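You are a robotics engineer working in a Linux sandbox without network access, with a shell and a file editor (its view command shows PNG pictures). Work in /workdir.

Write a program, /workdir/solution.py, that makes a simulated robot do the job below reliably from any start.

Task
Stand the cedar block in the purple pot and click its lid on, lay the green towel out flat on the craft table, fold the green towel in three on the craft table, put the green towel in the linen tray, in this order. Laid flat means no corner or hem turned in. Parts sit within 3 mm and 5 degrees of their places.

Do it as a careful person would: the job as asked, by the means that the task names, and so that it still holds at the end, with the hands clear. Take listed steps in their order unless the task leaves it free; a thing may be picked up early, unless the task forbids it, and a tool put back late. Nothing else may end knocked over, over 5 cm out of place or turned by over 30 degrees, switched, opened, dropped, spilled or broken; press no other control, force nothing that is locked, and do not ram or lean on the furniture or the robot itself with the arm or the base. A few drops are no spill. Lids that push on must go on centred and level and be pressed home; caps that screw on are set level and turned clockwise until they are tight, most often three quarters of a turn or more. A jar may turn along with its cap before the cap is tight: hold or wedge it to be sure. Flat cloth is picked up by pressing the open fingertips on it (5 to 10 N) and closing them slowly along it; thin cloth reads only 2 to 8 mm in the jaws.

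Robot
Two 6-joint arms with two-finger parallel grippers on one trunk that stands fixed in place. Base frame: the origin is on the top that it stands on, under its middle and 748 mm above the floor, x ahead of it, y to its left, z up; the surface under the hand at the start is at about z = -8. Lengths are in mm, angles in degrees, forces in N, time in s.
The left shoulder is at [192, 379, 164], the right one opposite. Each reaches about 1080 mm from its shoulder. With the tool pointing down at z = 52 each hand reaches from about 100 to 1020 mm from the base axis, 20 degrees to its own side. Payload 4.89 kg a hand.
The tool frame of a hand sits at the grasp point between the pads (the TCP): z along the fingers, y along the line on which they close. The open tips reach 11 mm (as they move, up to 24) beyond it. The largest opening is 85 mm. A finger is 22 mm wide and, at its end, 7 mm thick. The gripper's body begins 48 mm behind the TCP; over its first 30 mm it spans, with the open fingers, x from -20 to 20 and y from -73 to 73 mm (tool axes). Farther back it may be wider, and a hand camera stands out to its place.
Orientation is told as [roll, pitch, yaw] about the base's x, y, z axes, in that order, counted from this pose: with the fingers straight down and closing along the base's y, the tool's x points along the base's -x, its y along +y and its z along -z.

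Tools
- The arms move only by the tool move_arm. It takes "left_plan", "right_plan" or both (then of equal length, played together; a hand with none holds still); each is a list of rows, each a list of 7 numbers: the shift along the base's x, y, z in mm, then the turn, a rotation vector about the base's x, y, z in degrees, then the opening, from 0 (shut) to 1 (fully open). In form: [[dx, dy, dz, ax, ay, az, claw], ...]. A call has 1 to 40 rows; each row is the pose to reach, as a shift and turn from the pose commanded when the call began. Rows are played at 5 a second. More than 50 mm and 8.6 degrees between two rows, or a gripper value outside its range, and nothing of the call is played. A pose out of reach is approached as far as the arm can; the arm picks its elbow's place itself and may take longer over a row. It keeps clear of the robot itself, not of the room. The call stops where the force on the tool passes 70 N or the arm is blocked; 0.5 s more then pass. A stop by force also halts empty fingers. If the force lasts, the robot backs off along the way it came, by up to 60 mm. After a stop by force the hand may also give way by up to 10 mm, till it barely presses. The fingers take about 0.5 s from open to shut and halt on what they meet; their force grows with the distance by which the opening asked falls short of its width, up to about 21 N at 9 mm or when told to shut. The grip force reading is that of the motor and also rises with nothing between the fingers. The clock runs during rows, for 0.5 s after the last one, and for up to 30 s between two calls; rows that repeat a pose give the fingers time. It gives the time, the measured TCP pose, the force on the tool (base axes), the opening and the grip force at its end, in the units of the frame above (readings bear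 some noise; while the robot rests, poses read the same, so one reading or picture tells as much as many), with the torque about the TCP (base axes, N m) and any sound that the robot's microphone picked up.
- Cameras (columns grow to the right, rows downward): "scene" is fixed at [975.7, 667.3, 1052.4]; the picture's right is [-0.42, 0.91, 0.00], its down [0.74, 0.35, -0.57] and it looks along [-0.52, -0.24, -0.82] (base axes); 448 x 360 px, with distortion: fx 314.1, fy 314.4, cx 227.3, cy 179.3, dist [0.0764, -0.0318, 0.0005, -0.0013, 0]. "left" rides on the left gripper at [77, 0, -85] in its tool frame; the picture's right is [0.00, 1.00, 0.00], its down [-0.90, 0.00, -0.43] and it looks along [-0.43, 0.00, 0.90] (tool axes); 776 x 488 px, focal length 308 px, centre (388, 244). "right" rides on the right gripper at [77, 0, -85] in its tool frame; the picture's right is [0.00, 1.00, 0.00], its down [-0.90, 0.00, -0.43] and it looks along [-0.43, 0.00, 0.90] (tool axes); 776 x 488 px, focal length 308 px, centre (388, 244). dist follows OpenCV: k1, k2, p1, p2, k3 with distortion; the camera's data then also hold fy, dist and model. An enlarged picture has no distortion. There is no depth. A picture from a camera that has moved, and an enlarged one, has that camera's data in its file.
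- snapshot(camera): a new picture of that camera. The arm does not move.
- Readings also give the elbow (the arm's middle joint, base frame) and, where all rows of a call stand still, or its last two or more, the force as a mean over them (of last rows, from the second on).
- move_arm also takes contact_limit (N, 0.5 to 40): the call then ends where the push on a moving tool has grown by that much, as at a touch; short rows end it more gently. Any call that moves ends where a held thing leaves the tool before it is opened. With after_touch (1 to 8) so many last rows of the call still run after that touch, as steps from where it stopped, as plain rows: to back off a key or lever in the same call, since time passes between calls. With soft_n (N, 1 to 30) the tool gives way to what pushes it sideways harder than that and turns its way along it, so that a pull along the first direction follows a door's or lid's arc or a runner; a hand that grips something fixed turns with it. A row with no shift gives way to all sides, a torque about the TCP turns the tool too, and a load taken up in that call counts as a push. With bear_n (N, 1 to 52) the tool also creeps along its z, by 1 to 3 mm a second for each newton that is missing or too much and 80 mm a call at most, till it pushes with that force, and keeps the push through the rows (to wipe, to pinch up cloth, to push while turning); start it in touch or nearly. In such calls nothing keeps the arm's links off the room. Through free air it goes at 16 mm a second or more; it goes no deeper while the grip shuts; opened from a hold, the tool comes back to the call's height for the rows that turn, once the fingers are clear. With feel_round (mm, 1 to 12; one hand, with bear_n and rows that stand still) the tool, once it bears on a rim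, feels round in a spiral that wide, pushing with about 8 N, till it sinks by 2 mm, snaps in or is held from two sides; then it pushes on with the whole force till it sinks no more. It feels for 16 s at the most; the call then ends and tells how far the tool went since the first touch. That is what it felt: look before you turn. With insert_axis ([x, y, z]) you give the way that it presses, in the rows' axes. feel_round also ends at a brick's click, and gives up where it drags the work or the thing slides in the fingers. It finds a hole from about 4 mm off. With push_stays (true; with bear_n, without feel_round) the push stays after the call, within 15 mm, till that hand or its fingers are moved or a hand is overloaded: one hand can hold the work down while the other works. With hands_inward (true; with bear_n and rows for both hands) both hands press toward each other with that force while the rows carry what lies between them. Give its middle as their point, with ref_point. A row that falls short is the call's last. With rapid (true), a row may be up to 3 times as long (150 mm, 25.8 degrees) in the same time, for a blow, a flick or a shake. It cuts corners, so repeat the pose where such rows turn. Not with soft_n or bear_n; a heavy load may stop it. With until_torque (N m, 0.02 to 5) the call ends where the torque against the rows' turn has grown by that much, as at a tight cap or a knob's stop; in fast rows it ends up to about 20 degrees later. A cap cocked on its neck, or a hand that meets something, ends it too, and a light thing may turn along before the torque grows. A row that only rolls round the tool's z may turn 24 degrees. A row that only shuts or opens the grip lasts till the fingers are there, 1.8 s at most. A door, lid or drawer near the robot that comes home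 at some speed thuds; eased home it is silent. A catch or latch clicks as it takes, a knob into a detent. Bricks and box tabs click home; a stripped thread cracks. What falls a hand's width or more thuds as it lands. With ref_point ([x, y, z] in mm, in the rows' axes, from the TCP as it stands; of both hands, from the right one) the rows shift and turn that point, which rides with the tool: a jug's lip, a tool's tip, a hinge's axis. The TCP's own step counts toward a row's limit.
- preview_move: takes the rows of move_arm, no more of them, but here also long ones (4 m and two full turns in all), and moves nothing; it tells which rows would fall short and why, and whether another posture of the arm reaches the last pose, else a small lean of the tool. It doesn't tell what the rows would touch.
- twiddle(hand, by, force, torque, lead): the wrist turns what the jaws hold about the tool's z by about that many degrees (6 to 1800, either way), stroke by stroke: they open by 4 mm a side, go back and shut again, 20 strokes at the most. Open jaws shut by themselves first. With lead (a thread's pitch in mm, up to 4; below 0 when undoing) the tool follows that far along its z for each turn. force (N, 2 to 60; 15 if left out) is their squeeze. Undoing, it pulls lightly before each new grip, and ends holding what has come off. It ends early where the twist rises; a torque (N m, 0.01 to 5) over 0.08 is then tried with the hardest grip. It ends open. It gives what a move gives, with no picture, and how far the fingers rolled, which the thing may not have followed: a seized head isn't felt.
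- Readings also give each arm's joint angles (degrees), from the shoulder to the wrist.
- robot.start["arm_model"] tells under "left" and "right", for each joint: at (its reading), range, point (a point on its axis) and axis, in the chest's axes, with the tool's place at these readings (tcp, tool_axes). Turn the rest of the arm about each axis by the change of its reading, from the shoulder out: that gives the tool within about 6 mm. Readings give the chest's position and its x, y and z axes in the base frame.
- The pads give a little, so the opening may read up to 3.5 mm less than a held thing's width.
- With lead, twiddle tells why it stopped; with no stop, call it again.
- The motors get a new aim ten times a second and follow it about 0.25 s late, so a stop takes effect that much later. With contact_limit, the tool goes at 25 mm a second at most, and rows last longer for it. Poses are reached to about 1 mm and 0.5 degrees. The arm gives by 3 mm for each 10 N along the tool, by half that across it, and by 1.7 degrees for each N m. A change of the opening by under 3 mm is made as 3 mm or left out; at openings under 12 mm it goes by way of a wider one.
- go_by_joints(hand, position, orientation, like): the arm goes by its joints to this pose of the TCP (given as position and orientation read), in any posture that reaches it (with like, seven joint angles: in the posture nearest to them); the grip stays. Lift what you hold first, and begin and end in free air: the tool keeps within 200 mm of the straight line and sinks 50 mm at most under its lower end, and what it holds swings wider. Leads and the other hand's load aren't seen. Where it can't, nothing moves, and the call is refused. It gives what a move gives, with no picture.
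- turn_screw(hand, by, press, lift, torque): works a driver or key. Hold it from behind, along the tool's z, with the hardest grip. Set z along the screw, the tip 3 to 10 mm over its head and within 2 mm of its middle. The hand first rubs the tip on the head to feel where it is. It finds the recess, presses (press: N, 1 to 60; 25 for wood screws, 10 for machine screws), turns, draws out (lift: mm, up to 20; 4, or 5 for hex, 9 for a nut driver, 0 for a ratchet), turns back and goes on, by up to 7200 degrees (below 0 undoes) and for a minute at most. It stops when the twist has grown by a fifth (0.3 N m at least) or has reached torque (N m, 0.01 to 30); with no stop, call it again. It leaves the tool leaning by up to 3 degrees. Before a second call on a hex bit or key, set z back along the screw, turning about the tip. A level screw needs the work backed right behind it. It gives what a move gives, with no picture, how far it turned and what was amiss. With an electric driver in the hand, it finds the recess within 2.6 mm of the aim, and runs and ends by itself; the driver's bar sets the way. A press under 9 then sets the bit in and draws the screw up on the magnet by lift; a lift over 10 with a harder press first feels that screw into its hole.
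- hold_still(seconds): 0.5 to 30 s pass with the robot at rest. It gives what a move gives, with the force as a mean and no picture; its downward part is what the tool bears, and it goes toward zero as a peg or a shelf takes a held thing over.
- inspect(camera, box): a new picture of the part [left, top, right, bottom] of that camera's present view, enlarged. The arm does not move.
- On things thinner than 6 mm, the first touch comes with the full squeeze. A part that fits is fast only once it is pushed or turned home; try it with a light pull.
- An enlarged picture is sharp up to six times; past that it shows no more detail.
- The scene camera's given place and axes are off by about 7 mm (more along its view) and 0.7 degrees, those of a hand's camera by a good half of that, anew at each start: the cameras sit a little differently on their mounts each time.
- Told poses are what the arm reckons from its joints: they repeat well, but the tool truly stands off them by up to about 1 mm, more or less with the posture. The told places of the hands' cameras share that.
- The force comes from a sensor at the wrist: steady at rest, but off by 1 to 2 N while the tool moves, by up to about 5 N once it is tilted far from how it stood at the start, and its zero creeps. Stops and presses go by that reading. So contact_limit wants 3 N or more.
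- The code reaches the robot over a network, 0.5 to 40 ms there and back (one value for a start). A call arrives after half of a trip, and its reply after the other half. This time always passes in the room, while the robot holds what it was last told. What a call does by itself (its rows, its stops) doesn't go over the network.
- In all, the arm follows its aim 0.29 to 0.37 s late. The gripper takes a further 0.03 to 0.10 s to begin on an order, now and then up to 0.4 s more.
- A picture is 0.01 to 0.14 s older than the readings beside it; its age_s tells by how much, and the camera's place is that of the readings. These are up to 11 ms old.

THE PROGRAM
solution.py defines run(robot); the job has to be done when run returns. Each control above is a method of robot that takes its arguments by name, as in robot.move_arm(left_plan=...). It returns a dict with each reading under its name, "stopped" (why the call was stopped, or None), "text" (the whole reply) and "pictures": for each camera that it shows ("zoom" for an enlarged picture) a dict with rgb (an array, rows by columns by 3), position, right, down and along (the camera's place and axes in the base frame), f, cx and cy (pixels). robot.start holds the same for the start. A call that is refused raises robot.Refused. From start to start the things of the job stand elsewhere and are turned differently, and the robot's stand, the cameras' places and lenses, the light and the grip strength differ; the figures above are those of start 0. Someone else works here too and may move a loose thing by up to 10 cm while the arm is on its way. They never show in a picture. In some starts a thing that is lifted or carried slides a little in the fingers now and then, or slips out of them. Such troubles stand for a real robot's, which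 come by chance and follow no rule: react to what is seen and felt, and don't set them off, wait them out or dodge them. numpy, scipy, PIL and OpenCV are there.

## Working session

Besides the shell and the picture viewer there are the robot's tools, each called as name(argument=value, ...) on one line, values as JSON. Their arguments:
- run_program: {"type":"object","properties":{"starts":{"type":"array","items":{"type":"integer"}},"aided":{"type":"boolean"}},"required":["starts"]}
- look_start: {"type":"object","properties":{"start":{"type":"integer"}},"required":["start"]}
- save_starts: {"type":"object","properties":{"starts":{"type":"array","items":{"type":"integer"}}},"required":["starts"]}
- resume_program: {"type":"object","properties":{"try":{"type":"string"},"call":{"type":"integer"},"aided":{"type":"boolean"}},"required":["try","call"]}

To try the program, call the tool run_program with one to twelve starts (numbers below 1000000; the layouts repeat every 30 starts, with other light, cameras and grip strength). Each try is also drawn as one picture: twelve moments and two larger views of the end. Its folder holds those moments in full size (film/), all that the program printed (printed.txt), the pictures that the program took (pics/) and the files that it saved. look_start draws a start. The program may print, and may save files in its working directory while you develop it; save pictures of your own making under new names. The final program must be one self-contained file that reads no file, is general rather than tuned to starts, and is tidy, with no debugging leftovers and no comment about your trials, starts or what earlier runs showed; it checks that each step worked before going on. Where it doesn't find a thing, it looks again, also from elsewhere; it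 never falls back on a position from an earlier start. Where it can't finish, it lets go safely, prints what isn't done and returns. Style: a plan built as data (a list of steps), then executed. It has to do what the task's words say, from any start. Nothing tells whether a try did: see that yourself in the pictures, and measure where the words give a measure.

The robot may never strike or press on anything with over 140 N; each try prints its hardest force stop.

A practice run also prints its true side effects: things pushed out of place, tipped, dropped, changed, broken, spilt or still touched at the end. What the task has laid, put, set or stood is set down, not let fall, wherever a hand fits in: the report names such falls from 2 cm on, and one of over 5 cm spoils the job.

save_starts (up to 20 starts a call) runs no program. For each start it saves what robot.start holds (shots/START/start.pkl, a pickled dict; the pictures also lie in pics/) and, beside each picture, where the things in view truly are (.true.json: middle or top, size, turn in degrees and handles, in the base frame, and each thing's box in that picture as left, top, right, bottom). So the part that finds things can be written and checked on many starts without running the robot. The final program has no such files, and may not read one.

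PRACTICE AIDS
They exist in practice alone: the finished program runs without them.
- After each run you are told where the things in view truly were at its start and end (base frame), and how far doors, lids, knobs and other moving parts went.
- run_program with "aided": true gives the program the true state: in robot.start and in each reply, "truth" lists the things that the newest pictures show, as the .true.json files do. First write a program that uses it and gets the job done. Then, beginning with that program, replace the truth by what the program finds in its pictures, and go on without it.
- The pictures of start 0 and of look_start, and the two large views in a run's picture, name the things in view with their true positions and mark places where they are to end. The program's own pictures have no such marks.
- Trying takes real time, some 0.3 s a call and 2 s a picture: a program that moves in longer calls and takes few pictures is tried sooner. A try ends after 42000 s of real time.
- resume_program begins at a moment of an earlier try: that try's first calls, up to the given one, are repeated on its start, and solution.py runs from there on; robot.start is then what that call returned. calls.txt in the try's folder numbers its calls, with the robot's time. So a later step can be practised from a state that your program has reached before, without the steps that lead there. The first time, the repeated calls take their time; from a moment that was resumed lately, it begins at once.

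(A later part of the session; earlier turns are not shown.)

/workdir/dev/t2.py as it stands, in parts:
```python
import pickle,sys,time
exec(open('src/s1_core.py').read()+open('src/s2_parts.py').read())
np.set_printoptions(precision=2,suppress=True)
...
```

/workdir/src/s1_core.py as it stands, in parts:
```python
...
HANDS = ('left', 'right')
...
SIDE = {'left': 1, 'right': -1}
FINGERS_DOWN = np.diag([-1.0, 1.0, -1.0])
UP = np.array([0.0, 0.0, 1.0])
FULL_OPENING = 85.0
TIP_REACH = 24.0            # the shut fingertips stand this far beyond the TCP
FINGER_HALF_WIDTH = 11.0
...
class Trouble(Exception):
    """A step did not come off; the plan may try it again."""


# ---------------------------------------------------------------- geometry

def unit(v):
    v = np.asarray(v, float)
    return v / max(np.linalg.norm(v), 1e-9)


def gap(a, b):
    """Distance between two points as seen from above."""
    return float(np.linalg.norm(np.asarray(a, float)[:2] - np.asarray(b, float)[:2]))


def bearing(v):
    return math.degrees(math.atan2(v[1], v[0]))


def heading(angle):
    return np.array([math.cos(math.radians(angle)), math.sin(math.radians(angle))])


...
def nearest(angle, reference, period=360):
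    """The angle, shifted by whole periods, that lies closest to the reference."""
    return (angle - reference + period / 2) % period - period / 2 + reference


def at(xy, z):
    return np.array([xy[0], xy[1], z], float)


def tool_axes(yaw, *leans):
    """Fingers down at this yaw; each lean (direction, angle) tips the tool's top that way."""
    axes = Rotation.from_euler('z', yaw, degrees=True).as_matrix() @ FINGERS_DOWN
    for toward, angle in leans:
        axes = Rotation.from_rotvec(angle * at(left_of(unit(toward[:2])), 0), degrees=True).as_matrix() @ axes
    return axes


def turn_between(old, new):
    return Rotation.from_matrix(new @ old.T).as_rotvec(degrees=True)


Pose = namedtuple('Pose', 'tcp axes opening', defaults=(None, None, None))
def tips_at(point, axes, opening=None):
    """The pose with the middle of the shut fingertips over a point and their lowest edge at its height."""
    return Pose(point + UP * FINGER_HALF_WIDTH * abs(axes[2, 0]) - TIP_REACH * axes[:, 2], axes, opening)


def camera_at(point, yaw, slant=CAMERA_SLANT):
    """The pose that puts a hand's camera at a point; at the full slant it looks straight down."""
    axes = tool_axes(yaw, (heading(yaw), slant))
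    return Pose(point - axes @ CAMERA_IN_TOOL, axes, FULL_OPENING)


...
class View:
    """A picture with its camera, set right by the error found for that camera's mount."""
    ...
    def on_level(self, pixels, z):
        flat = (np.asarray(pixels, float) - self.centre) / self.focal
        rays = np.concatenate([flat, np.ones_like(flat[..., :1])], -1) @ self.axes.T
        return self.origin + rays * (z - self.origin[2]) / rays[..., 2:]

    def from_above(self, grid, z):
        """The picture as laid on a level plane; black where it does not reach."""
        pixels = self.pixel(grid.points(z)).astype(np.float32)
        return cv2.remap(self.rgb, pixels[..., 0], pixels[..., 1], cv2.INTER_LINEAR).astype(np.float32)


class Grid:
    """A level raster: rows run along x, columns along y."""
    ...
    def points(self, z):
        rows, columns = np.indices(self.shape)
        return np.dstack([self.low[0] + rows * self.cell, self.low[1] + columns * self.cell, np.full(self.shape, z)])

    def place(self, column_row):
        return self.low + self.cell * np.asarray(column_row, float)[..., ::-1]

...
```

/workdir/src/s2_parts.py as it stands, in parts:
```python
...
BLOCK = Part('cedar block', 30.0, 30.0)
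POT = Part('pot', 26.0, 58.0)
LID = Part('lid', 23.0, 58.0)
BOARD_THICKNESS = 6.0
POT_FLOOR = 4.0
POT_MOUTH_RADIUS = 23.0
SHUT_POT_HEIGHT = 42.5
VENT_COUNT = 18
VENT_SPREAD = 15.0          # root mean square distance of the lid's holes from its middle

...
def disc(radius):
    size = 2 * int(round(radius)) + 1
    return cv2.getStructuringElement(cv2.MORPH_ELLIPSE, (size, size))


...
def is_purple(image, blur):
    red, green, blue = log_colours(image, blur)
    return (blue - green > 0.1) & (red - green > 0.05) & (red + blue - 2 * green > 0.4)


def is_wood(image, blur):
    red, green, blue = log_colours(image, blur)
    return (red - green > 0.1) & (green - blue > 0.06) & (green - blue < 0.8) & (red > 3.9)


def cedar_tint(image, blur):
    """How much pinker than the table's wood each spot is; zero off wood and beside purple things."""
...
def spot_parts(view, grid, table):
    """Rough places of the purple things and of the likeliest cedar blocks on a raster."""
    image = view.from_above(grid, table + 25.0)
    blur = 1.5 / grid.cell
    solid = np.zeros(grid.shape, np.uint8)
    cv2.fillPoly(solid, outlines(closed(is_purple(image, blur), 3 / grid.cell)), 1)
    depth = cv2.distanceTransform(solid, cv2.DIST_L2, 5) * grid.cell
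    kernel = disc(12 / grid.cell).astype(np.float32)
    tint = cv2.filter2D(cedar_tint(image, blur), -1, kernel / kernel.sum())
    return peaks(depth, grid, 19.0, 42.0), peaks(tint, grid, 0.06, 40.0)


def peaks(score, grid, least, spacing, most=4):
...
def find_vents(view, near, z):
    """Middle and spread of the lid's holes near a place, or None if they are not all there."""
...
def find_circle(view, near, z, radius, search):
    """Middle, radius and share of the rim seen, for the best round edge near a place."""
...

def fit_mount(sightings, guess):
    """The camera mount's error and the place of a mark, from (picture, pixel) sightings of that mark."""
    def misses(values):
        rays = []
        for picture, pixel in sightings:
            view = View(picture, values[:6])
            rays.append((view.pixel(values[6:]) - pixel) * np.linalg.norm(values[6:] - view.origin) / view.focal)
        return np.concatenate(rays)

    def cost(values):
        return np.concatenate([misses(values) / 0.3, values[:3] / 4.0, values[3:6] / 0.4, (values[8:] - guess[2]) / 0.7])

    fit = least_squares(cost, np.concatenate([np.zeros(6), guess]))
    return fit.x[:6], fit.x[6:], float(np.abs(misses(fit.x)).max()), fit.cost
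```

```bash
cd /workdir && python3 - <<'E'
s=open('src/s2_parts.py').read()
s=s.replace("POT_MOUTH_RADIUS = 23.0","POT_MOUTH_RADIUS = 22.55").replace("VENT_SPREAD = 15.0 ","VENT_SPREAD = 15.5 ")
s=s.replace('''    kernel = disc(12 / grid.cell).astype(np.float32)
    tint = cv2.filter2D(cedar_tint(image, blur), -1, kernel / kernel.sum())
    return peaks(depth, grid, 19.0, 42.0), peaks(tint, grid, 0.06, 40.0)
''','''    kernel = disc(12 / grid.cell).astype(np.float32)
    tint = cv2.filter2D(cedar_tint(image, blur), -1, kernel / kernel.sum())
    tint -= np.maximum(cv2.dilate(cv2.erode(tint, disc(24 / grid.cell)), disc(45 / grid.cell)), 0)
    return peaks(depth, grid, 19.0, 42.0), peaks(tint, grid, 0.05, 40.0)
''')
s=s.replace('''def fit_mount(''','''def footing(view, place, part, table):
    """The height of what a part stands on: the grey board, or else the table."""
    grid = Grid(place[:2] - 45, place[:2] + 45, 1.0)
    image = view.from_above(grid, table + BOARD_THICKNESS)
    margin = np.linalg.norm(grid.points(0)[..., :2] - place[:2], axis=2) - part.width / 2
    around = (margin > 3) & (margin < 9) & ~is_purple(image, 1) & (image.min(2) > 0)
    return table + BOARD_THICKNESS * ((around & ~is_wood(image, 1)).sum() >= 0.25 * around.sum())


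def find_parts(view, grid, table):
    """The middles of the tops of those parts that a close picture shows standing."""
    purple, cedar = spot_parts(view, grid, table)
    board = table + BOARD_THICKNESS
    found = {}
    for spot in purple:
        vents = find_vents(view, spot, board + LID.height)
        if vents:
            pixel = view.pixel(at(vents[0], board + LID.height))
            z = view.origin[2] - (view.origin[2] - board - LID.height) * VENT_SPREAD / vents[1]
            foot = footing(view, view.on_level(pixel, z), LID, table)
            height = min((LID.height, SHUT_POT_HEIGHT), key=lambda h: abs(foot + h - z))
            found[LID] = view.on_level(pixel, foot + height)
            continue
        middle, _, share = find_circle(view, spot, board + POT.height, POT_MOUTH_RADIUS, 18)
        if share > 0.5 and POT not in found:
            foot = footing(view, middle, POT, table)
            found[POT] = view.on_level(view.pixel(at(middle, board + POT.height)), foot + POT.height)
    for spot in cedar:
        middle, _, share = find_circle(view, spot, board + BLOCK.height, BLOCK.width / 2, 20)
        if share > 0.5:
            potted = POT in found and gap(middle, found[POT]) < POT_MOUTH_RADIUS
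            foot = found[POT][2] - POT.height + POT_FLOOR if potted else footing(view, middle, BLOCK, table)
            found[BLOCK] = view.on_level(view.pixel(at(middle, board + BLOCK.height)), foot + BLOCK.height)
            break
    return found


def fit_mount(''')
s=s.replace("(green - blue < 0.8) & (red > 3.9)","(green - blue < 0.8) & (red > 3.7)")
open('src/s2_parts.py','w').write(s)
s=open('src/s1_core.py').read()
s=s.replace('''    """A step did not come off; the plan may try it again."""
''','''    """A step did not come off; the plan may try it again."""


class Slipped(Trouble):
    """What a hand held has left its fingers."""
''')
open('src/s1_core.py','w').write(s)
E
cat > src/s4_arms.py <<'E'
# ---------------------------------------------------------------- moving the arms

class Arms:
    """Moves the hands through poses in the base frame and keeps the latest readings."""

    WRIST_OFFSET = 127.0
    ROWS_PER_CALL = 40

    def __init__(self, robot):
        self.robot = robot
        self.reading = robot.start
        self.base = {hand: np.array(robot.start['arm_model'][hand]['point'][0][:2]) for hand in HANDS}
        self.asked = {hand: min(self.opening(hand), FULL_OPENING) for hand in HANDS}
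        self.mount = {hand: np.zeros(6) for hand in HANDS}
        self.sounds = []

    def tcp(self, hand):
        return np.array(self.reading[hand + '_position'], float)

    def axes(self, hand):
        return Rotation.from_euler('xyz', self.reading[hand + '_orientation'], degrees=True).as_matrix() @ FINGERS_DOWN

    def tips(self, hand):
        return self.tcp(hand) + TIP_REACH * self.axes(hand)[:, 2]

    def opening(self, hand):
        return self.reading[hand + '_opening']

    def force(self, hand):
        return np.array(self.reading[hand + '_contact_force'], float)

    def easy_yaw(self, hand, point):
        """The yaw at which the wrist stands in the middle of its range over this point."""
        out = np.asarray(point)[:2] - self.base[hand]
        return bearing(out) + SIDE[hand] * math.degrees(math.asin(min(1, self.WRIST_OFFSET / np.linalg.norm(out))))

    def yaw_and_tilt(self, hand, tcp, axes):
        """An orientation as a yaw within the wrist's range, followed by a tilt (a rotation vector)."""
        back = -axes[:, 2]
        tilt = unit(np.cross(UP, back)) * math.degrees(math.acos(min(1.0, back[2])))
        upright = Rotation.from_rotvec(-tilt, degrees=True).as_matrix() @ axes
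        return nearest(bearing(-upright[:, 0]), self.easy_yaw(hand, tcp)), tilt

    def yaw(self, hand):
        return self.yaw_and_tilt(hand, self.tcp(hand), self.axes(hand))[0]

    def _track(self, ways, step, turn):
        """Poses from the present ones through the ways, never farther apart than step and turn."""
        def numbers(hand, pose):
            yaw, tilt = self.yaw_and_tilt(hand, pose.tcp, pose.axes)
            return np.array([*pose.tcp, *tilt[:2], yaw, pose.opening], float)

        def pose_of(v):
            return Pose(v[:3], Rotation.from_rotvec(at(v[3:5], 0), degrees=True).as_matrix() @ tool_axes(v[5]), v[6])

        hands = [hand for hand in HANDS if any(hand in way for way in ways)]
        now = {hand: Pose(self.tcp(hand), self.axes(hand), self.asked[hand]) for hand in hands}
        track = []
        for way in ways:
            goal = {hand: Pose(*(old if new is None else new for old, new in zip(now[hand], way.get(hand, Pose()))))
                    for hand in hands}
            spans = {hand: (numbers(hand, now[hand]), numbers(hand, goal[hand])) for hand in hands}
            count = math.ceil(max(max(np.linalg.norm(b[:3] - a[:3]) / step,
                                      (np.linalg.norm(b[3:5] - a[3:5]) + abs(b[5] - a[5])) / turn, 1)
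                                  for a, b in spans.values()))
            track += [{hand: pose_of(a + (b - a) * i / count) for hand, (a, b) in spans.items()}
                      for i in range(1, count + 1)]
            now = goal
        return track

    def _plans(self, track):
        return {hand + '_plan': [[*map(float, poses[hand].tcp - self.tcp(hand)),
                                  *map(float, turn_between(self.axes(hand), poses[hand].axes)),
                                  float(np.clip(poses[hand].opening / FULL_OPENING, 0, 1))] for poses in track]
                for hand in track[0]}

    def can_reach(self, *ways):
        try:
            reply = self.robot.preview_move(**self._plans(self._track(ways, 250.0, 45.0)))
        except self.robot.Refused:
            return False
        return 'every row is in reach' in reply['text']

    def move(self, *ways, step=45.0, turn=7.5, rest=0, **options):
        """Goes through the ways, each a {hand: Pose}. Tells whether a touch that was asked for ended it."""
        track = self._track(ways, step, turn)
        track += track[-1:] * rest
        for first in range(0, len(track), self.ROWS_PER_CALL):
            piece = track[first:first + self.ROWS_PER_CALL]
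            try:
                self.reading = self.robot.move_arm(**self._plans(piece), **options)
            except self.robot.Refused as refusal:
                raise Trouble(f'a move was refused: {refusal}') from refusal
            self.asked.update({hand: pose.opening for hand, pose in piece[-1].items()})
            if self.reading.get('heard'):
                self.sounds.append(str(self.reading['heard']))
            why = self.reading['stopped']
            if why and 'left the tool' in why:
                raise Slipped('what was held slipped from the fingers')
            if why and 'contact_limit' in options:
                return True
            if why:
                raise Trouble(why)
            if 'bear_n' not in options and any(np.linalg.norm(self.tcp(hand) - pose.tcp) > 6
                                               for hand, pose in piece[-1].items()):
                raise Trouble('a pose was out of reach')
        return False

    def route(self, goals, height):
        """Ways that lead up to a safe height of the TCP, across and down to the goals."""
        rise = {hand: Pose(at(self.tcp(hand), max(self.tcp(hand)[2], height))) for hand in goals}
        across = {hand: pose._replace(tcp=at(pose.tcp, max(pose.tcp[2], height))) for hand, pose in goals.items()}
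        return rise, across, goals

    def shift(self, hand, by, opening=None, **options):
        return self.move({hand: Pose(self.tcp(hand) + by, None, opening)}, **options)

    def set_opening(self, hand, opening):
        self.move({hand: Pose(opening=opening)}, rest=1)

    def look(self, hand):
        return View(self.robot.snapshot(camera=hand)['pictures'][hand], self.mount[hand])


E
cat > src/s5_scene.py <<'E'
# ---------------------------------------------------------------- the work place

TABLE_GRID = Grid((60, -720), (820, 720), 2.0)
SURVEY_CAMERAS = {'left': (385, 260, 505), 'right': (385, -330, 505)}
PARKED = {'left': (480, 330, 540), 'right': (480, -400, 400)}
SAFE_HEIGHT = 170.0


class Bench:
    """What is known of the table and of the things on it."""

    def __init__(self, arms):
        self.arms = arms
        self.table = 0.0
        self.views = {}

    def survey(self):
        poses = {hand: camera_at(np.array(SURVEY_CAMERAS[hand], float), 0, 20) for hand in HANDS}
        self.arms.move(*self.arms.route(poses, 330), rest=1)
        self.views = {hand: self.arms.look(hand) for hand in HANDS}

    def park(self, hand):
        self.arms.move(*self.arms.route({hand: Pose(np.array(PARKED[hand], float), tool_axes(0))}, SAFE_HEIGHT))

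    def feel_table(self):
        """Finds the table's height by touching a bare spot of it."""
        arms = self.arms
        self.survey()
        bare = is_wood(self.views['right'].from_above(TABLE_GRID, self.table), 1)
        room = cv2.distanceTransform(bare.astype(np.uint8), cv2.DIST_L2, 5) * TABLE_GRID.cell
        away = np.linalg.norm(TABLE_GRID.points(0)[..., :2] - (450, -50), axis=2)
        spot = TABLE_GRID.place(cv2.minMaxLoc(np.minimum(room, 90) - 0.1 * away)[3])
        self.park('left')
        arms.move(*arms.route({'right': tips_at(at(spot, 20), tool_axes(0), 0)}, SAFE_HEIGHT))
        for _ in range(4):
            arms.move({'right': tips_at(at(spot, -30), tool_axes(0))}, step=2, contact_limit=4)
            if arms.force('right')[2] > 2:
                self.table = arms.tips('right')[2] + 0.3
                arms.shift('right', 60 * UP)
                return
        raise Trouble('the table was not felt')


E
cat > src/s6_pot.py <<'E'
# ---------------------------------------------------------------- block, pot and lid

Grip = namedtuple('Grip', 'wide tight rise lift')
GRIPS = {BLOCK: Grip(wide=44.0, tight=18.0, rise=17.3, lift=34.0),
         LID: Grip(wide=74.0, tight=54.0, rise=8.0, lift=41.0)}
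CALIBRATION_VIEWS = ((-70, 25, 250, 0), (-70, 0, 185, 130), (20, 10, 240, 0), (20, 35, 225, 0),
                     (110, 25, 220, -40), (110, 0, 185, 130))       # yaw, slant, height, the lid's distance ahead
PART_TRAVEL = 130.0


class Potter:
    """Does the work on the pot with the right hand; the parts stand too close to the left arm's foot."""

    HAND = 'right'

    def __init__(self, arms, bench):
        self.arms, self.bench = arms, bench
        self.tops = {}

    def go(self, pose, height=PART_TRAVEL, **options):
        self.arms.move(*self.arms.route({self.HAND: pose}, self.bench.table + height), rest=1, **options)

    def can_go(self, *poses):
        first, *others = ({self.HAND: pose} for pose in poses)
        return self.arms.can_reach(*self.arms.route(first, self.bench.table + PART_TRAVEL), *others)

    def look(self):
        """Takes a picture and notes the parts that stand well in it."""
        view = self.arms.look(self.HAND)
        reach = 1.3 * (view.origin[2] - self.bench.table)
        found = find_parts(view, Grid(view.origin - reach, view.origin + reach, 1.5), self.bench.table)
        self.tops.update(found)
        return found

    def look_down_on(self, place, height):
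        for yaw, slant in ((-70, 15), (20, 15), (-70, 30), (110, 0), (-70, 42)):
            pose = camera_at(at(place, self.bench.table + height), yaw, slant)
            if self.can_go(pose):
                self.go(pose)
                return self.look()
        return {}

    def search(self, part):
        """Finds a part: from above the others, else wherever a new survey shows something like it."""
        if self.tops and part in self.look_down_on(self.tops.get(part, np.mean(list(self.tops.values()), 0)), 260):
            return
        if self.tops:
            self.bench.park(self.HAND)
            self.bench.survey()
            self.bench.park('left')
        for view in self.bench.views.values():
            purple, cedar = spot_parts(view, TABLE_GRID, self.bench.table)
            for spot in cedar if part is BLOCK else purple:
                if part in self.look_down_on(spot, 250):
                    return
        raise Trouble(f'the {part.name} was not found')

    def calibrate(self):
        """Finds how the camera sits on the hand, from pictures of the lid's holes taken all round."""
        arms, table = self.arms, self.bench.table
        self.search(LID)
        lid, sightings = self.tops[LID], []
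        for yaw, slant, height, ahead in CALIBRATION_VIEWS:
            pose = camera_at(at(lid[:2] - ahead * heading(yaw), table + height), yaw, slant)
            if self.can_go(pose):
                self.go(pose, 100)
                view = arms.look(self.HAND)
                vents = find_vents(view, lid, lid[2])
                if vents:
                    sightings.append((view.picture, view.pixel(at(vents[0], lid[2]))))
        if len(sightings) < 4:
            raise Trouble('the lid was not seen from enough sides')
        fits = [fit_mount(sightings, at(lid, table + foot + LID.height)) for foot in (0, BOARD_THICKNESS)]
        mount, lid, miss, _ = min(fits, key=lambda fit: fit[3])
        log('calib', len(sightings), mount, lid, miss, _, 'table', table)
        if miss > 1.2:
            raise Trouble('the pictures of the lid disagree')
        arms.mount[self.HAND], self.tops[LID] = mount, lid

    def grip_pose(self, part, top, axes, opening=None):
        """The pose that holds a part by its upper edge; leaning fingers take it near their lowest corner."""
        dip = axes[2, 0]
        corner = -np.clip(dip / 0.4, -1, 1) * 0.7 * FINGER_HALF_WIDTH * axes[:2, 0]
        return tips_at(at(top[:2] - corner, top[2] + GRIPS[part].rise - TIP_REACH), axes, opening)

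    def choose_axes(self, part, tops):
        """The most upright way to hold a part that reaches these places and keeps off the other parts."""
        def clear(yaw):
            reach = (GRIPS[part].wide / 2 + 5) * heading(yaw + 90)
            return all(gap(top[:2] + side * reach, other_top) > other.width / 2 + 14
                       for top in tops for side in (1, -1) for other, other_top in self.tops.items()
                       if other is not part and gap(top, other_top) > 15)

        for lean in (0, 8, 16, 24, 32, 40):
            for yaw in filter(clear, (-85, -65, -45, -20, 5, 30, 55, 80, 105)):
                homeward = heading(yaw) * np.sign(heading(yaw) @ (self.arms.base[self.HAND] - tops[0][:2]))
                if lean > 16 and homeward @ heading(yaw) < 0:
                    continue
                axes = tool_axes(yaw, (homeward, lean))
                poses = [self.grip_pose(part, top + UP * rise, axes, GRIPS[part].wide)
                         for top in tops for rise in (50, -5, 50)]
                if self.can_go(*poses):
                    log('axes', part.name, yaw, lean)
                    return axes
        raise Trouble(f'the {part.name} is out of reach')

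    def pick(self, part, goal):
        """Closes the fingers on a part, after a look from right above it. Gives the tool's axes."""
        arms, grip = self.arms, GRIPS[part]
        for _ in range(5):
            expected = self.tops[part]
            axes = self.choose_axes(part, [expected, goal()])
            self.go(self.grip_pose(part, expected + 35 * UP, axes, FULL_OPENING), 90)
            if part not in self.look():
                self.search(part)
            elif gap(self.tops[part], expected) < 8:
                break
        else:
            raise Trouble(f'the {part.name} does not stay put')
        top = self.tops[part]
        arms.move({self.HAND: self.grip_pose(part, top + 25 * UP, axes, grip.wide)}, rest=2)
        if self.lower(self.grip_pose(part, top, axes)) > 2:
            arms.shift(self.HAND, 40 * UP)
            raise Trouble(f'the fingers met something beside the {part.name}')
        arms.set_opening(self.HAND, grip.tight)
        log('grip', part.name, top, arms.opening(self.HAND), arms.reading['right_grip_force'])
        if arms.opening(self.HAND) < part.width - 6:
            raise Trouble(f'the {part.name} was missed')
        return axes

    def lower(self, pose):
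        """Sinks gently to a pose. Gives the distance left when something bears the hand."""
        for _ in range(4):
            touched = self.arms.move({self.HAND: pose}, step=2.5, contact_limit=4)
            if not touched or self.arms.force(self.HAND)[2] > 2:
                break
        return self.arms.tcp(self.HAND)[2] - pose.tcp[2]

    def carry_to_pot(self, part, axes, depth):
        """Lifts the held part and sets it into or onto the pot, with its top this far above the rim."""
        arms, grip = self.arms, GRIPS[part]
        level = self.tops[POT][2] - POT.height + part.height + grip.lift
        offset = arms.tcp(self.HAND) - self.tops[part]
        offset -= axes[:, 1] * (offset @ axes[:, 1])
        arms.move({self.HAND: Pose(at(self.tops[part], level) + offset)}, step=12)
        for _ in range(4):
            expected = self.tops[POT]
            beside = expected[:2] - (part.width / 2 + 42) * unit(axes[:2, 0])
            arms.move({self.HAND: Pose(at(beside, level) + offset, axes)}, step=20, rest=1)
            view = arms.look(self.HAND)
            found = find_parts(view, Grid(expected - 140, expected + 140, 1.5), self.bench.table)
            if POT not in found:
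                raise Trouble('the pot is not where it stood')
            self.tops[POT] = found[POT]
            if gap(found[POT], expected) < 8:
                break
        held = arms.tcp(self.HAND) - offset
        seen = find_vents(view, held, held[2]) if part is LID else find_circle(view, held, held[2], part.width / 2, 10)
        log('held', part.name, held, seen, 'pot', self.tops[POT], expected)
        seat = self.tops[POT] + depth * UP + offset
        arms.move({self.HAND: Pose(at(seat, level + offset[2]), axes)}, step=20, rest=1)
        left = self.lower(Pose(seat - 3 * UP, axes)) - 3
        log('lowered', left, arms.force(self.HAND))
        arms.shift(self.HAND, UP * max(0.0, 0.3 * arms.force(self.HAND)[2] - 0.3))
        log('eased', arms.tcp(self.HAND) - seat, arms.force(self.HAND))
        arms.set_opening(self.HAND, part.width + 7)
        arms.shift(self.HAND, 35 * UP, step=12)

    def block_goal(self):
        return self.tops[POT] + UP * (POT_FLOOR + BLOCK.height - POT.height)

    def lid_goal(self):
        return self.tops[POT] + UP * (SHUT_POT_HEIGHT - POT.height)

    def stand_block(self):
        for _ in range(5):
            if POT not in self.tops:
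                self.search(POT)
            found = self.look_down_on(self.tops[POT], 175)
            if POT not in found:
                self.search(POT)
                continue
            if BLOCK not in found:
                self.search(BLOCK)
            else:
                log('block off', found[BLOCK] - found[POT])
                if gap(found[BLOCK], found[POT]) < 1.5:
                    return
            axes = self.pick(BLOCK, self.block_goal)
            self.carry_to_pot(BLOCK, axes, POT_FLOOR + BLOCK.height - POT.height)
        raise Trouble('the block does not stand in the middle of the pot')

    def click_lid(self):
        arms = self.arms
        axes = self.pick(LID, self.lid_goal)
        arms.sounds.clear()
        self.carry_to_pot(LID, axes, SHUT_POT_HEIGHT - POT.height)
        goal = self.lid_goal()
        found = self.look_down_on(goal, 190)
        log('lid on', found.get(LID), goal)
        if LID not in found or np.linalg.norm(found[LID] - goal) > 5:
            raise Trouble('the lid does not lie on the pot')
        top = found[LID]
        self.go(tips_at(top + 15 * UP, axes, 0), 90)
        self.lower(tips_at(top - 5 * UP, axes))
        log('touch', arms.tips(self.HAND) - top)
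        for push in (15, 25, 38, 52):
            arms.move({self.HAND: Pose()}, rest=5, bear_n=push)
            log('press', push, arms.tips(self.HAND) - top, arms.force(self.HAND), arms.sounds)
            if any('snap' in sound or 'click' in sound for sound in arms.sounds):
                break
        arms.shift(self.HAND, 60 * UP, step=15)
        log('lid', self.look_down_on(top, 190))


E
cat > src/s9_plan.py <<'E'
def run(robot):
    arms = Arms(robot)
    bench = Bench(arms)
    potter = Potter(arms, bench)
    for step in (bench.feel_table, potter.calibrate, potter.stand_block, potter.click_lid):
        for attempt in range(2):
            try:
                step(); break
            except Trouble as t:
                log('TROUBLE', step.__name__, t, arms.reading['text'][-300:]); print(t)
                arms.look('right')
                arms.set_opening('right', 85); arms.shift('right', 50 * UP)
        else:
            return
E
cat > dev/harness.py <<'E'


# ======== development harness ========
import time as _time, pickle as _pickle
_T0 = _time.time(); _S = {'n': 0, 't': 0, 'K': {}}
np.set_printoptions(precision=1, suppress=True, linewidth=200)
def log(*a):
    def f(x):
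        if isinstance(x, (float, np.floating)): return f'{x:.2f}'
        if isinstance(x, Part): return x.name
        if isinstance(x, dict): return '{' + ', '.join(f'{f(k)}: {f(v)}' for k, v in x.items()) + '}'
        if isinstance(x, (list, tuple)): return '(' + ', '.join(map(f, x)) + ')'
        return str(x)
    with open('log.txt', 'a') as h: print(f"#{_S['n']} t{_S['t']:.0f} w{_time.time()-_T0:.0f}", *map(f, a), file=h)
def truth(name='green towel'):
    t = _S['K'].get(name)
    if t and name == 'green towel': log('   T', np.array(t['own_corners']).astype(int).tolist(), t['lies_open'], t['top_z'])
def save(name, image):
    cv2.imwrite(f"d{_S['n']:03d}_{name}.jpg", np.clip(image, 0, 255).astype(np.uint8)[..., ::-1])
class _Spy:
    def __init__(s, r):
        s._r = r; s.start = r.start; s.Refused = r.Refused; s._note(r.start)
    def _note(s, rep):
        _S['t'] = rep.get('t', _S['t'])
        for t in rep.get('truth') or []:
            old = _S['K'].get(t['name'])
            if t['name'] == 'green towel' or old is None or 'centre' not in t: _S['K'][t['name']] = t; continue
            if np.linalg.norm(np.subtract(t['centre'], old['centre'])) > 1.5 or abs((t.get('tilt') or 0) - (old.get('tilt') or 0)) > 1:
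                log('      moved', t['name'], np.array(old['centre']), np.array(t['centre']), t.get('tilt')); _S['K'][t['name']] = t
        if rep.get('stopped') and 'as was asked' not in rep['stopped']: log('   STOP', rep['stopped'][:150])
        if 'out of reach' in rep.get('text', '') and 'left_position' in rep: log('   REACH', [l for l in rep['text'].split('\n') if 'out of reach' in l][0][:260])
        if rep.get('heard'): log('   HEARD', rep['heard'])
    def __getattr__(s, k):
        fn = getattr(s._r, k)
        def call(**kw):
            _S['n'] += 1
            rep = fn(**kw); s._note(rep); return rep
        return call
_run = run
def run(robot):
    try: _run(_Spy(robot))
    finally:
        K = _S['K']
        if 'moth guard pot' in K: log('END', {n: (np.subtract(K[n]['centre'], K['moth guard pot']['centre']), K[n].get('tilt')) for n in ('cedar block', 'vented lid') if n in K})
        truth()
E
cat > dev/build.sh <<'E'
cd /workdir; cat src/s[0-9]*.py dev/harness.py $1 > solution.py; python3 -c "import ast;ast.parse(open('solution.py').read())"
E
sh dev/build.sh
```

```text
(no output)
```

run_program(starts=[130,137,145,151], aided=true)

```text
start 130: the program ran to its end; ended at 37 s after 24 calls; force stops 0; side effects: none; picture: runs/014_start130/film.png
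truly, at the start (base frame, mm): moth guard pot middle [288.0, 413.0, 13.0], turned -108.0 degrees; cedar block middle [290.0, 510.0, 15.0], turned -132.0 degrees; vented lid middle [261.0, 332.0, 12.0], turned -108.0 degrees; green towel middle [356.0, 133.0, 17.0], its own corners [[288.0, 101.0, -3.0], [323.0, 28.0, -3.0], [442.0, 1.0, 15.0], [495.0, 283.0, 7.0]], 34% lying open; craft table top [351.0, 90.0, -6.0], turned -91.0 degrees; linen top [339.0, -274.0, 0.0], turned -95.0 degrees; linen tray middle [339.0, -274.0, 12.0], turned -95.0 degrees
truly, at the end (base frame, mm): moth guard pot middle [288.0, 413.0, 13.0], turned -108.0 degrees; cedar block middle [290.0, 510.0, 15.0], turned -132.0 degrees; vented lid middle [261.0, 332.0, 12.0], turned -108.0 degrees; green towel middle [356.0, 133.0, 17.0], its own corners [[288.0, 101.0, -3.0], [323.0, 28.0, -3.0], [442.0, 1.0, 15.0], [495.0, 283.0, 7.0]], 34% lying open; craft table top [351.0, 90.0, -6.0], turned -91.0 degrees; linen top [339.0, -274.0, 0.0], turned -95.0 degrees; linen tray middle [339.0, -274.0, 12.0], turned -95.0 degrees; beige project tray middle [566.0, 86.0, -133.0], turned -91.0 degrees; green project tray middle [566.0, 86.0, -258.0], turned -91.0 degrees
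the table was not felt
the table was not felt

start 137: the program ran to its end; ended at 36 s after 24 calls; force stops 0; side effects: none; picture: runs/014_start137/film.png
truly, at the start (base frame, mm): moth guard pot middle [277.0, 421.0, 13.0], turned -100.0 degrees; cedar block middle [291.0, 500.0, 15.0], turned -100.0 degrees; vented lid middle [249.0, 338.0, 12.0], turned 37.0 degrees; green towel middle [353.0, 148.0, 18.0], its own corners [[281.0, 125.0, -3.0], [306.0, 47.0, -3.0], [335.0, 64.0, 28.0], [515.0, 271.0, 14.0]], 28% lying open; craft table top [337.0, 100.0, -6.0], turned -93.0 degrees; linen top [346.0, -267.0, 0.0], turned -85.0 degrees; linen tray middle [346.0, -267.0, 12.0], turned -85.0 degrees; beige project tray middle [551.0, 89.0, -133.0], turned -93.0 degrees
truly, at the end (base frame, mm): moth guard pot middle [277.0, 421.0, 13.0], turned -100.0 degrees; cedar block middle [291.0, 500.0, 15.0], turned -100.0 degrees; vented lid middle [249.0, 338.0, 12.0], turned 37.0 degrees; green towel middle [353.0, 148.0, 18.0], its own corners [[281.0, 125.0, -3.0], [306.0, 47.0, -3.0], [335.0, 64.0, 28.0], [515.0, 271.0, 14.0]], 28% lying open; craft table top [337.0, 100.0, -6.0], turned -93.0 degrees; linen top [346.0, -267.0, 0.0], turned -85.0 degrees; linen tray middle [346.0, -267.0, 12.0], turned -85.0 degrees; beige project tray middle [551.0, 89.0, -133.0], turned -93.0 degrees; green project tray middle [551.0, 89.0, -258.0], turned -93.0 degrees
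the table was not felt
the table was not felt

start 145: the program ran to its end; ended at 35 s after 24 calls; force stops 0; side effects: none; picture: runs/014_start145/film.png
truly, at the start (base frame, mm): moth guard pot middle [284.0, 336.0, 13.0], turned 169.0 degrees; cedar block middle [288.0, 397.0, 15.0], turned -96.0 degrees; vented lid middle [272.0, 233.0, 11.0], turned -96.0 degrees; green towel middle [412.0, 31.0, 16.0], its own corners [[336.0, 14.0, -3.0], [358.0, -66.0, -3.0], [463.0, -110.0, 24.0], [581.0, 145.0, 11.0]], 32% lying open; linen top [328.0, -359.0, 0.0], turned -96.0 degrees; small yellow t-shirt middle [669.0, 385.0, 26.0], its own corners (two of the hem, then the upper outer ends) [[590.0, 390.0, -5.0], [663.0, 390.0, -5.0], [707.0, 282.0, -5.0], [623.0, 468.0, -5.0]], the middle of its top edge [750.0, 354.0, -1.0], 21% lying open; bead organiser red lid middle [873.0, 382.0, 40.0], turned to -0.0 degrees (shut 0.0, open 110.0); bead organiser orange lid middle [913.0, 377.0, 40.0], turned to -0.0 degrees (shut 0.0, open 110.0); linen tray middle [328.0, -359.0, 11.0], turned -96.0 degrees; bead organiser yellow lid middle [952.0, 373.0, 40.0], turned to -0.0 degrees (shut 0.0, open 110.0)
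truly, at the end (base frame, mm): moth guard pot middle [284.0, 336.0, 13.0], turned 169.0 degrees; cedar block middle [288.0, 397.0, 15.0], turned -96.0 degrees; vented lid middle [272.0, 233.0, 11.0], turned -96.0 degrees; green towel middle [412.0, 31.0, 16.0], its own corners [[336.0, 14.0, -3.0], [358.0, -66.0, -3.0], [463.0, -110.0, 24.0], [581.0, 145.0, 11.0]], 32% lying open; craft table top [335.0, -20.0, -6.0], turned -96.0 degrees; linen top [328.0, -359.0, 0.0], turned -96.0 degrees; linen tray middle [328.0, -359.0, 11.0], turned -96.0 degrees; beige project tray middle [549.0, -43.0, -133.0], turned -96.0 degrees; green project tray middle [549.0, -43.0, -259.0], turned -96.0 degrees
truly, parts that move: bead organiser red lid turns from 0 (shut) to 110 (open) degrees: -0 at the start, -0 to -0 on the way, -0 at the end; bead organiser orange lid turns from 0 (shut) to 110 (open) degrees: -0 at the start, -0 to -0 on the way, -0 at the end; bead organiser yellow lid turns from 0 (shut) to 110 (open) degrees: -0 at the start, -0 to -0 on the way, -0 at the end
the table was not felt
the table was not felt

start 151: the program ran to its end; ended at 32 s after 24 calls; force stops 0; side effects: none; picture: runs/014_start151/film.png
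truly, at the start (base frame, mm): moth guard pot middle [267.0, 193.0, 18.0], turned -84.0 degrees; cedar block middle [280.0, 297.0, 20.0], turned 67.0 degrees; vented lid middle [275.0, 108.0, 17.0], turned -84.0 degrees; green towel middle [366.0, -86.0, 25.0], its own corners [[299.0, -121.0, 2.0], [334.0, -194.0, 2.0], [333.0, -149.0, 73.0], [502.0, 46.0, 29.0]], 22% lying open; linen top [356.0, -490.0, 5.0], turned -102.0 degrees; small yellow t-shirt middle [630.0, 291.0, 31.0], its own corners (two of the hem, then the upper outer ends) [[551.0, 289.0, 0.0], [623.0, 295.0, 0.0], [676.0, 191.0, 0.0], [578.0, 370.0, 0.0]], the middle of its top edge [713.0, 266.0, 4.0], 21% lying open; linen tray middle [356.0, -490.0, 17.0], turned -102.0 degrees; little grey board middle [267.0, 193.0, 5.0], turned -84.0 degrees; bead organiser red lid middle [834.0, 303.0, 45.0], turned to -0.0 degrees (shut 0.0, open 110.0); white sock roll middle [677.0, 195.0, -107.0], turned 155.0 degrees; pink sock roll middle [674.0, 110.0, -107.0], turned 108.0 degrees
truly, at the end (base frame, mm): moth guard pot middle [267.0, 193.0, 18.0], turned -84.0 degrees; cedar block middle [280.0, 297.0, 20.0], turned 67.0 degrees; vented lid middle [275.0, 108.0, 17.0], turned -84.0 degrees; green towel middle [366.0, -86.0, 25.0], its own corners [[299.0, -121.0, 2.0], [334.0, -194.0, 2.0], [333.0, -149.0, 73.0], [502.0, 46.0, 29.0]], 22% lying open; linen top [356.0, -490.0, 5.0], turned -102.0 degrees; sock organiser middle [543.0, -146.0, -112.0], turned -92.0 degrees; beige project tray middle [543.0, -146.0, -128.0], turned -92.0 degrees; linen tray middle [356.0, -490.0, 17.0], turned -102.0 degrees; swift foot middle [603.0, -148.0, -221.0], turned -92.0 degrees; green project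 tray middle [543.0, -146.0, -253.0], turned -92.0 degrees; blue sock roll middle [671.0, 25.0, -107.0], turned 61.0 degrees; pink sock roll middle [674.0, 110.0, -107.0], turned 108.0 degrees
truly, parts that move: bead organiser red lid turns from 0 (shut) to 110 (open) degrees: -0 at the start, -0 to -0 on the way, -0 at the end
the table was not felt
the table was not felt
```

```bash
cd /workdir && grep -h -E " touch | bi | li " runs/013_start*/log.txt | cut -c1-90 | head -24; grep -h -B1 " bi " runs/013_start77/log.txt | cut -c1-400;  grep -h "TEXT" runs/013_start77/log.txt | cut -c1-420 | sed -n 4,7p; sed -n 5,10p runs/014_start130/calls.txt | cut -c1-200
```

```text
24 touch 24.1 [0.3, 0.1, 0.9]
42 bi 38.4 [308.5 257.9  45.4] 29.4 [-0.3, -0.1, 1.6]
64 li 55.1 [308.2 257.9  50.7] 57.7 [-0.3, -0.1, 0.1]
23 touch 24.3 [0.5, -0.1, 1.4]
41 bi 38.1 [266.8 193.   48.3] 30.0 [0.8, 0.2, 1.1]
62 li 54.8 [267.8 192.9  48.9] 57.6 [0.7, 0.2, 1.6]
29 touch 24.3 [0.0, -0.2, 0.4]
25 touch 23.6 [0.2, -0.5, 0.2]
25 touch 24.1 [0.7, 0.6, 1.1]
43 bi 39.1 [288.1 413.   50.5] 29.6 [0.1, 0.1, 0.5]
60 li 56.2 [287.7 413.2  62.9] 42.4 [0.2, 0.1, 0.7]
25 touch 24.4 [0.2, 0.1, 0.1]
23 touch 23.9 [-0.2, -0.2, 0.4]
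30 touch 24.5 [-0.2, -0.3, 1.1]
50 bi 37.1 [285.1 208.9  48.9] 30.0 [0.1, -0.3, 1.6]
75 li 53.2 [283.9 208.4  48.9] 57.6 [0.4, -0.1, 1.6]
24 touch 23.3 [-0.1, -0.3, 0.7]
40 bi 37.2 [276.8 421.1  61.2] 29.6 [0.3, -0.2, 0.5]
57 li 53.8 [277.3 421.2  99.3] 42.4 [-0.3, -0.3, 0.0]
22 touch 23.8 [-0.2, 0.0, 1.0]
37 bi 37.0 [284.3 336.3  43.4] 17.1 [-0.6, 0.9, 0.2]
58 li 52.8 [283.6 336.   51.5] 57.7 [-0.5, 0.2, 0.1]
40    moved cedar block [277.0, 421.0, 52.0] [277.0, 421.0, 33.0] 0 tcp [276.8 421.1  61.2]
40 bi 37.2 [276.8 421.1  61.2] 29.6 [0.3, -0.2, 0.5]
40    TEXT ["left hand out of reach, approached as far as the arm can: row 8 (row 8: the arm would meet the robot's body; short by 4.0 mm and 0.0 degrees)"]
47    TEXT ["left hand out of reach, approached as far as the arm can: row 4 (row 4: the arm would meet the robot's body; short by 26.0 mm and 0.0 degrees)"]
48    TEXT ["left hand out of reach, approached as far as the arm can: row 1 (row 1: the arm would meet the robot's body; short by 32.0 mm and 0.0 degrees)"]
49    TEXT ["left hand out of reach, approached as far as the arm can: row 1 (row 1: the arm would meet the robot's body; short by 9.0 mm and 0.0 degrees)"]
5 9.4 s move_arm
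6 13.0 s move_arm
7 14.1 s move_arm
8 15.2 s move_arm
9 16.3 s move_arm
10 16.3 s snapshot
```

```bash
cd /workdir && python3 - <<'E'
s=open('src/s4_arms.py').read()
s=s.replace('''    def route(self''','''    def sink(self, hand, pose, spare=0.0):
        """Goes gently down to a pose and gives the height left at a touch. An early touch is felt twice."""
        left = math.inf
        for _ in range(4):
            touched = self.move({hand: pose}, step=2.5, contact_limit=4)
            before, left = left, self.tcp(hand)[2] - pose.tcp[2]
            if not touched or left < spare or before - left < 1:
                break
        return left

    def route(self''')
open('src/s4_arms.py','w').write(s)
s=open('src/s5_scene.py').read()
a=s.index("        for _ in range(4):\n            arms.move({'right': tips_at")
s=s[:a]+'''        if arms.sink('right', tips_at(at(spot, -40), tool_axes(0))) < 2:
            raise Trouble('the table was not felt')
        self.table = arms.tips('right')[2]
        arms.shift('right', 60 * UP)


'''
open('src/s5_scene.py','w').write(s)
s=open('src/s6_pot.py').read()
a=s.index("    def lower(self, pose)"); b=s.index("    def carry_to_pot")
s=s[:a]+s[b:]
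s=s.replace("self.lower(self.grip_pose(part, top, axes)) > 2","arms.sink(self.HAND, self.grip_pose(part, top, axes)) > 2")
s=s.replace("self.lower(Pose(seat - 3 * UP, axes)) - 3","arms.sink(self.HAND, Pose(seat - 3 * UP, axes), 5) - 3")
s=s.replace("self.lower(tips_at(top - 5 * UP, axes))","arms.sink(self.HAND, tips_at(top - 5 * UP, axes), 15)")
s=s.replace("""        arms.shift(self.HAND, UP * max(0.0, 0.3 * arms.force(self.HAND)[2] - 0.3))
        log('eased', arms.tcp(self.HAND) - seat, arms.force(self.HAND))
""","")
open('src/s6_pot.py','w').write(s)
E
sh dev/build.sh
```

```text
(no output)
```

run_program(starts=[130,145], aided=true)

```text
start 130: the program ran to its end; ended at 128 s after 164 calls; force stops 0; side effects: none; picture: runs/015_start130/film.png
truly, at the start (base frame, mm): moth guard pot middle [288.0, 413.0, 13.0], turned -108.0 degrees; cedar block middle [290.0, 510.0, 15.0], turned -132.0 degrees; vented lid middle [261.0, 332.0, 12.0], turned -108.0 degrees; green towel middle [356.0, 133.0, 17.0], its own corners [[288.0, 101.0, -3.0], [323.0, 28.0, -3.0], [442.0, 1.0, 15.0], [495.0, 283.0, 7.0]], 34% lying open; craft table top [351.0, 90.0, -6.0], turned -91.0 degrees; linen top [339.0, -274.0, 0.0], turned -95.0 degrees; linen tray middle [339.0, -274.0, 12.0], turned -95.0 degrees
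truly, at the end (base frame, mm): moth guard pot middle [291.0, 343.0, 16.0], turned -108.0 degrees; cedar block middle [282.0, 346.0, 21.0], turned -132.0 degrees; vented lid middle [289.0, 344.0, 34.0], turned -108.0 degrees; green towel middle [356.0, 133.0, 17.0], its own corners [[288.0, 101.0, -3.0], [323.0, 28.0, -3.0], [442.0, 1.0, 15.0], [495.0, 283.0, 7.0]], 34% lying open; craft table top [351.0, 90.0, -6.0], turned -91.0 degrees; linen top [339.0, -274.0, 0.0], turned -95.0 degrees; little grey board middle [288.0, 413.0, 0.0], turned -108.0 degrees; small yellow t-shirt middle [647.0, 524.0, 26.0], its own corners (two of the hem, then the upper outer ends) [[568.0, 521.0, -4.0], [641.0, 527.0, -4.0], [695.0, 424.0, -5.0], [594.0, 602.0, -5.0]], the middle of its top edge [731.0, 499.0, -1.0], 21% lying open
what was held slipped from the fingers
a pose was out of reach
the pot is not where it stood

start 145: the program ran to its end; ended at 105 s after 84 calls; force stops 0; side effects: none; picture: runs/015_start145/film.png
truly, at the start (base frame, mm): moth guard pot middle [284.0, 336.0, 13.0], turned 169.0 degrees; cedar block middle [288.0, 397.0, 15.0], turned -96.0 degrees; vented lid middle [272.0, 233.0, 11.0], turned -96.0 degrees; green towel middle [412.0, 31.0, 16.0], its own corners [[336.0, 14.0, -3.0], [358.0, -66.0, -3.0], [463.0, -110.0, 24.0], [581.0, 145.0, 11.0]], 32% lying open; linen top [328.0, -359.0, 0.0], turned -96.0 degrees; small yellow t-shirt middle [669.0, 385.0, 26.0], its own corners (two of the hem, then the upper outer ends) [[590.0, 390.0, -5.0], [663.0, 390.0, -5.0], [707.0, 282.0, -5.0], [623.0, 468.0, -5.0]], the middle of its top edge [750.0, 354.0, -1.0], 21% lying open; bead organiser red lid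 middle [873.0, 382.0, 40.0], turned to -0.0 degrees (shut 0.0, open 110.0); bead organiser orange lid middle [913.0, 377.0, 40.0], turned to -0.0 degrees (shut 0.0, open 110.0); linen tray middle [328.0, -359.0, 11.0], turned -96.0 degrees; bead organiser yellow lid middle [952.0, 373.0, 40.0], turned to -0.0 degrees (shut 0.0, open 110.0)
truly, at the end (base frame, mm): moth guard pot middle [288.0, 265.0, 15.0], turned 171.0 degrees; cedar block middle [288.0, 266.0, 21.0], turned -94.0 degrees; vented lid middle [287.0, 265.0, 33.0], turned -95.0 degrees; green towel middle [412.0, 31.0, 16.0], its own corners [[336.0, 14.0, -3.0], [358.0, -66.0, -3.0], [463.0, -110.0, 24.0], [581.0, 145.0, 11.0]], 32% lying open; linen top [328.0, -359.0, 0.0], turned -96.0 degrees; little grey board middle [280.0, 318.0, -1.0], turned -96.0 degrees; small yellow t-shirt middle [669.0, 385.0, 26.0], its own corners (two of the hem, then the upper outer ends) [[590.0, 390.0, -5.0], [663.0, 390.0, -5.0], [707.0, 282.0, -5.0], [623.0, 468.0, -5.0]], the middle of its top edge [750.0, 354.0, -1.0], 21% lying open
truly, parts that move: bead organiser red lid turns from 0 (shut) to 110 (open) degrees: -0 at the start, -0 to -0 on the way, -0 at the end; bead organiser orange lid turns from 0 (shut) to 110 (open) degrees: -0 at the start, -0 to -0 on the way, -0 at the end; bead organiser yellow lid turns from 0 (shut) to 110 (open) degrees: -0 at the start, -0 to -0 on the way, -0 at the end
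a pose was out of reach
the pot is not where it stood
```

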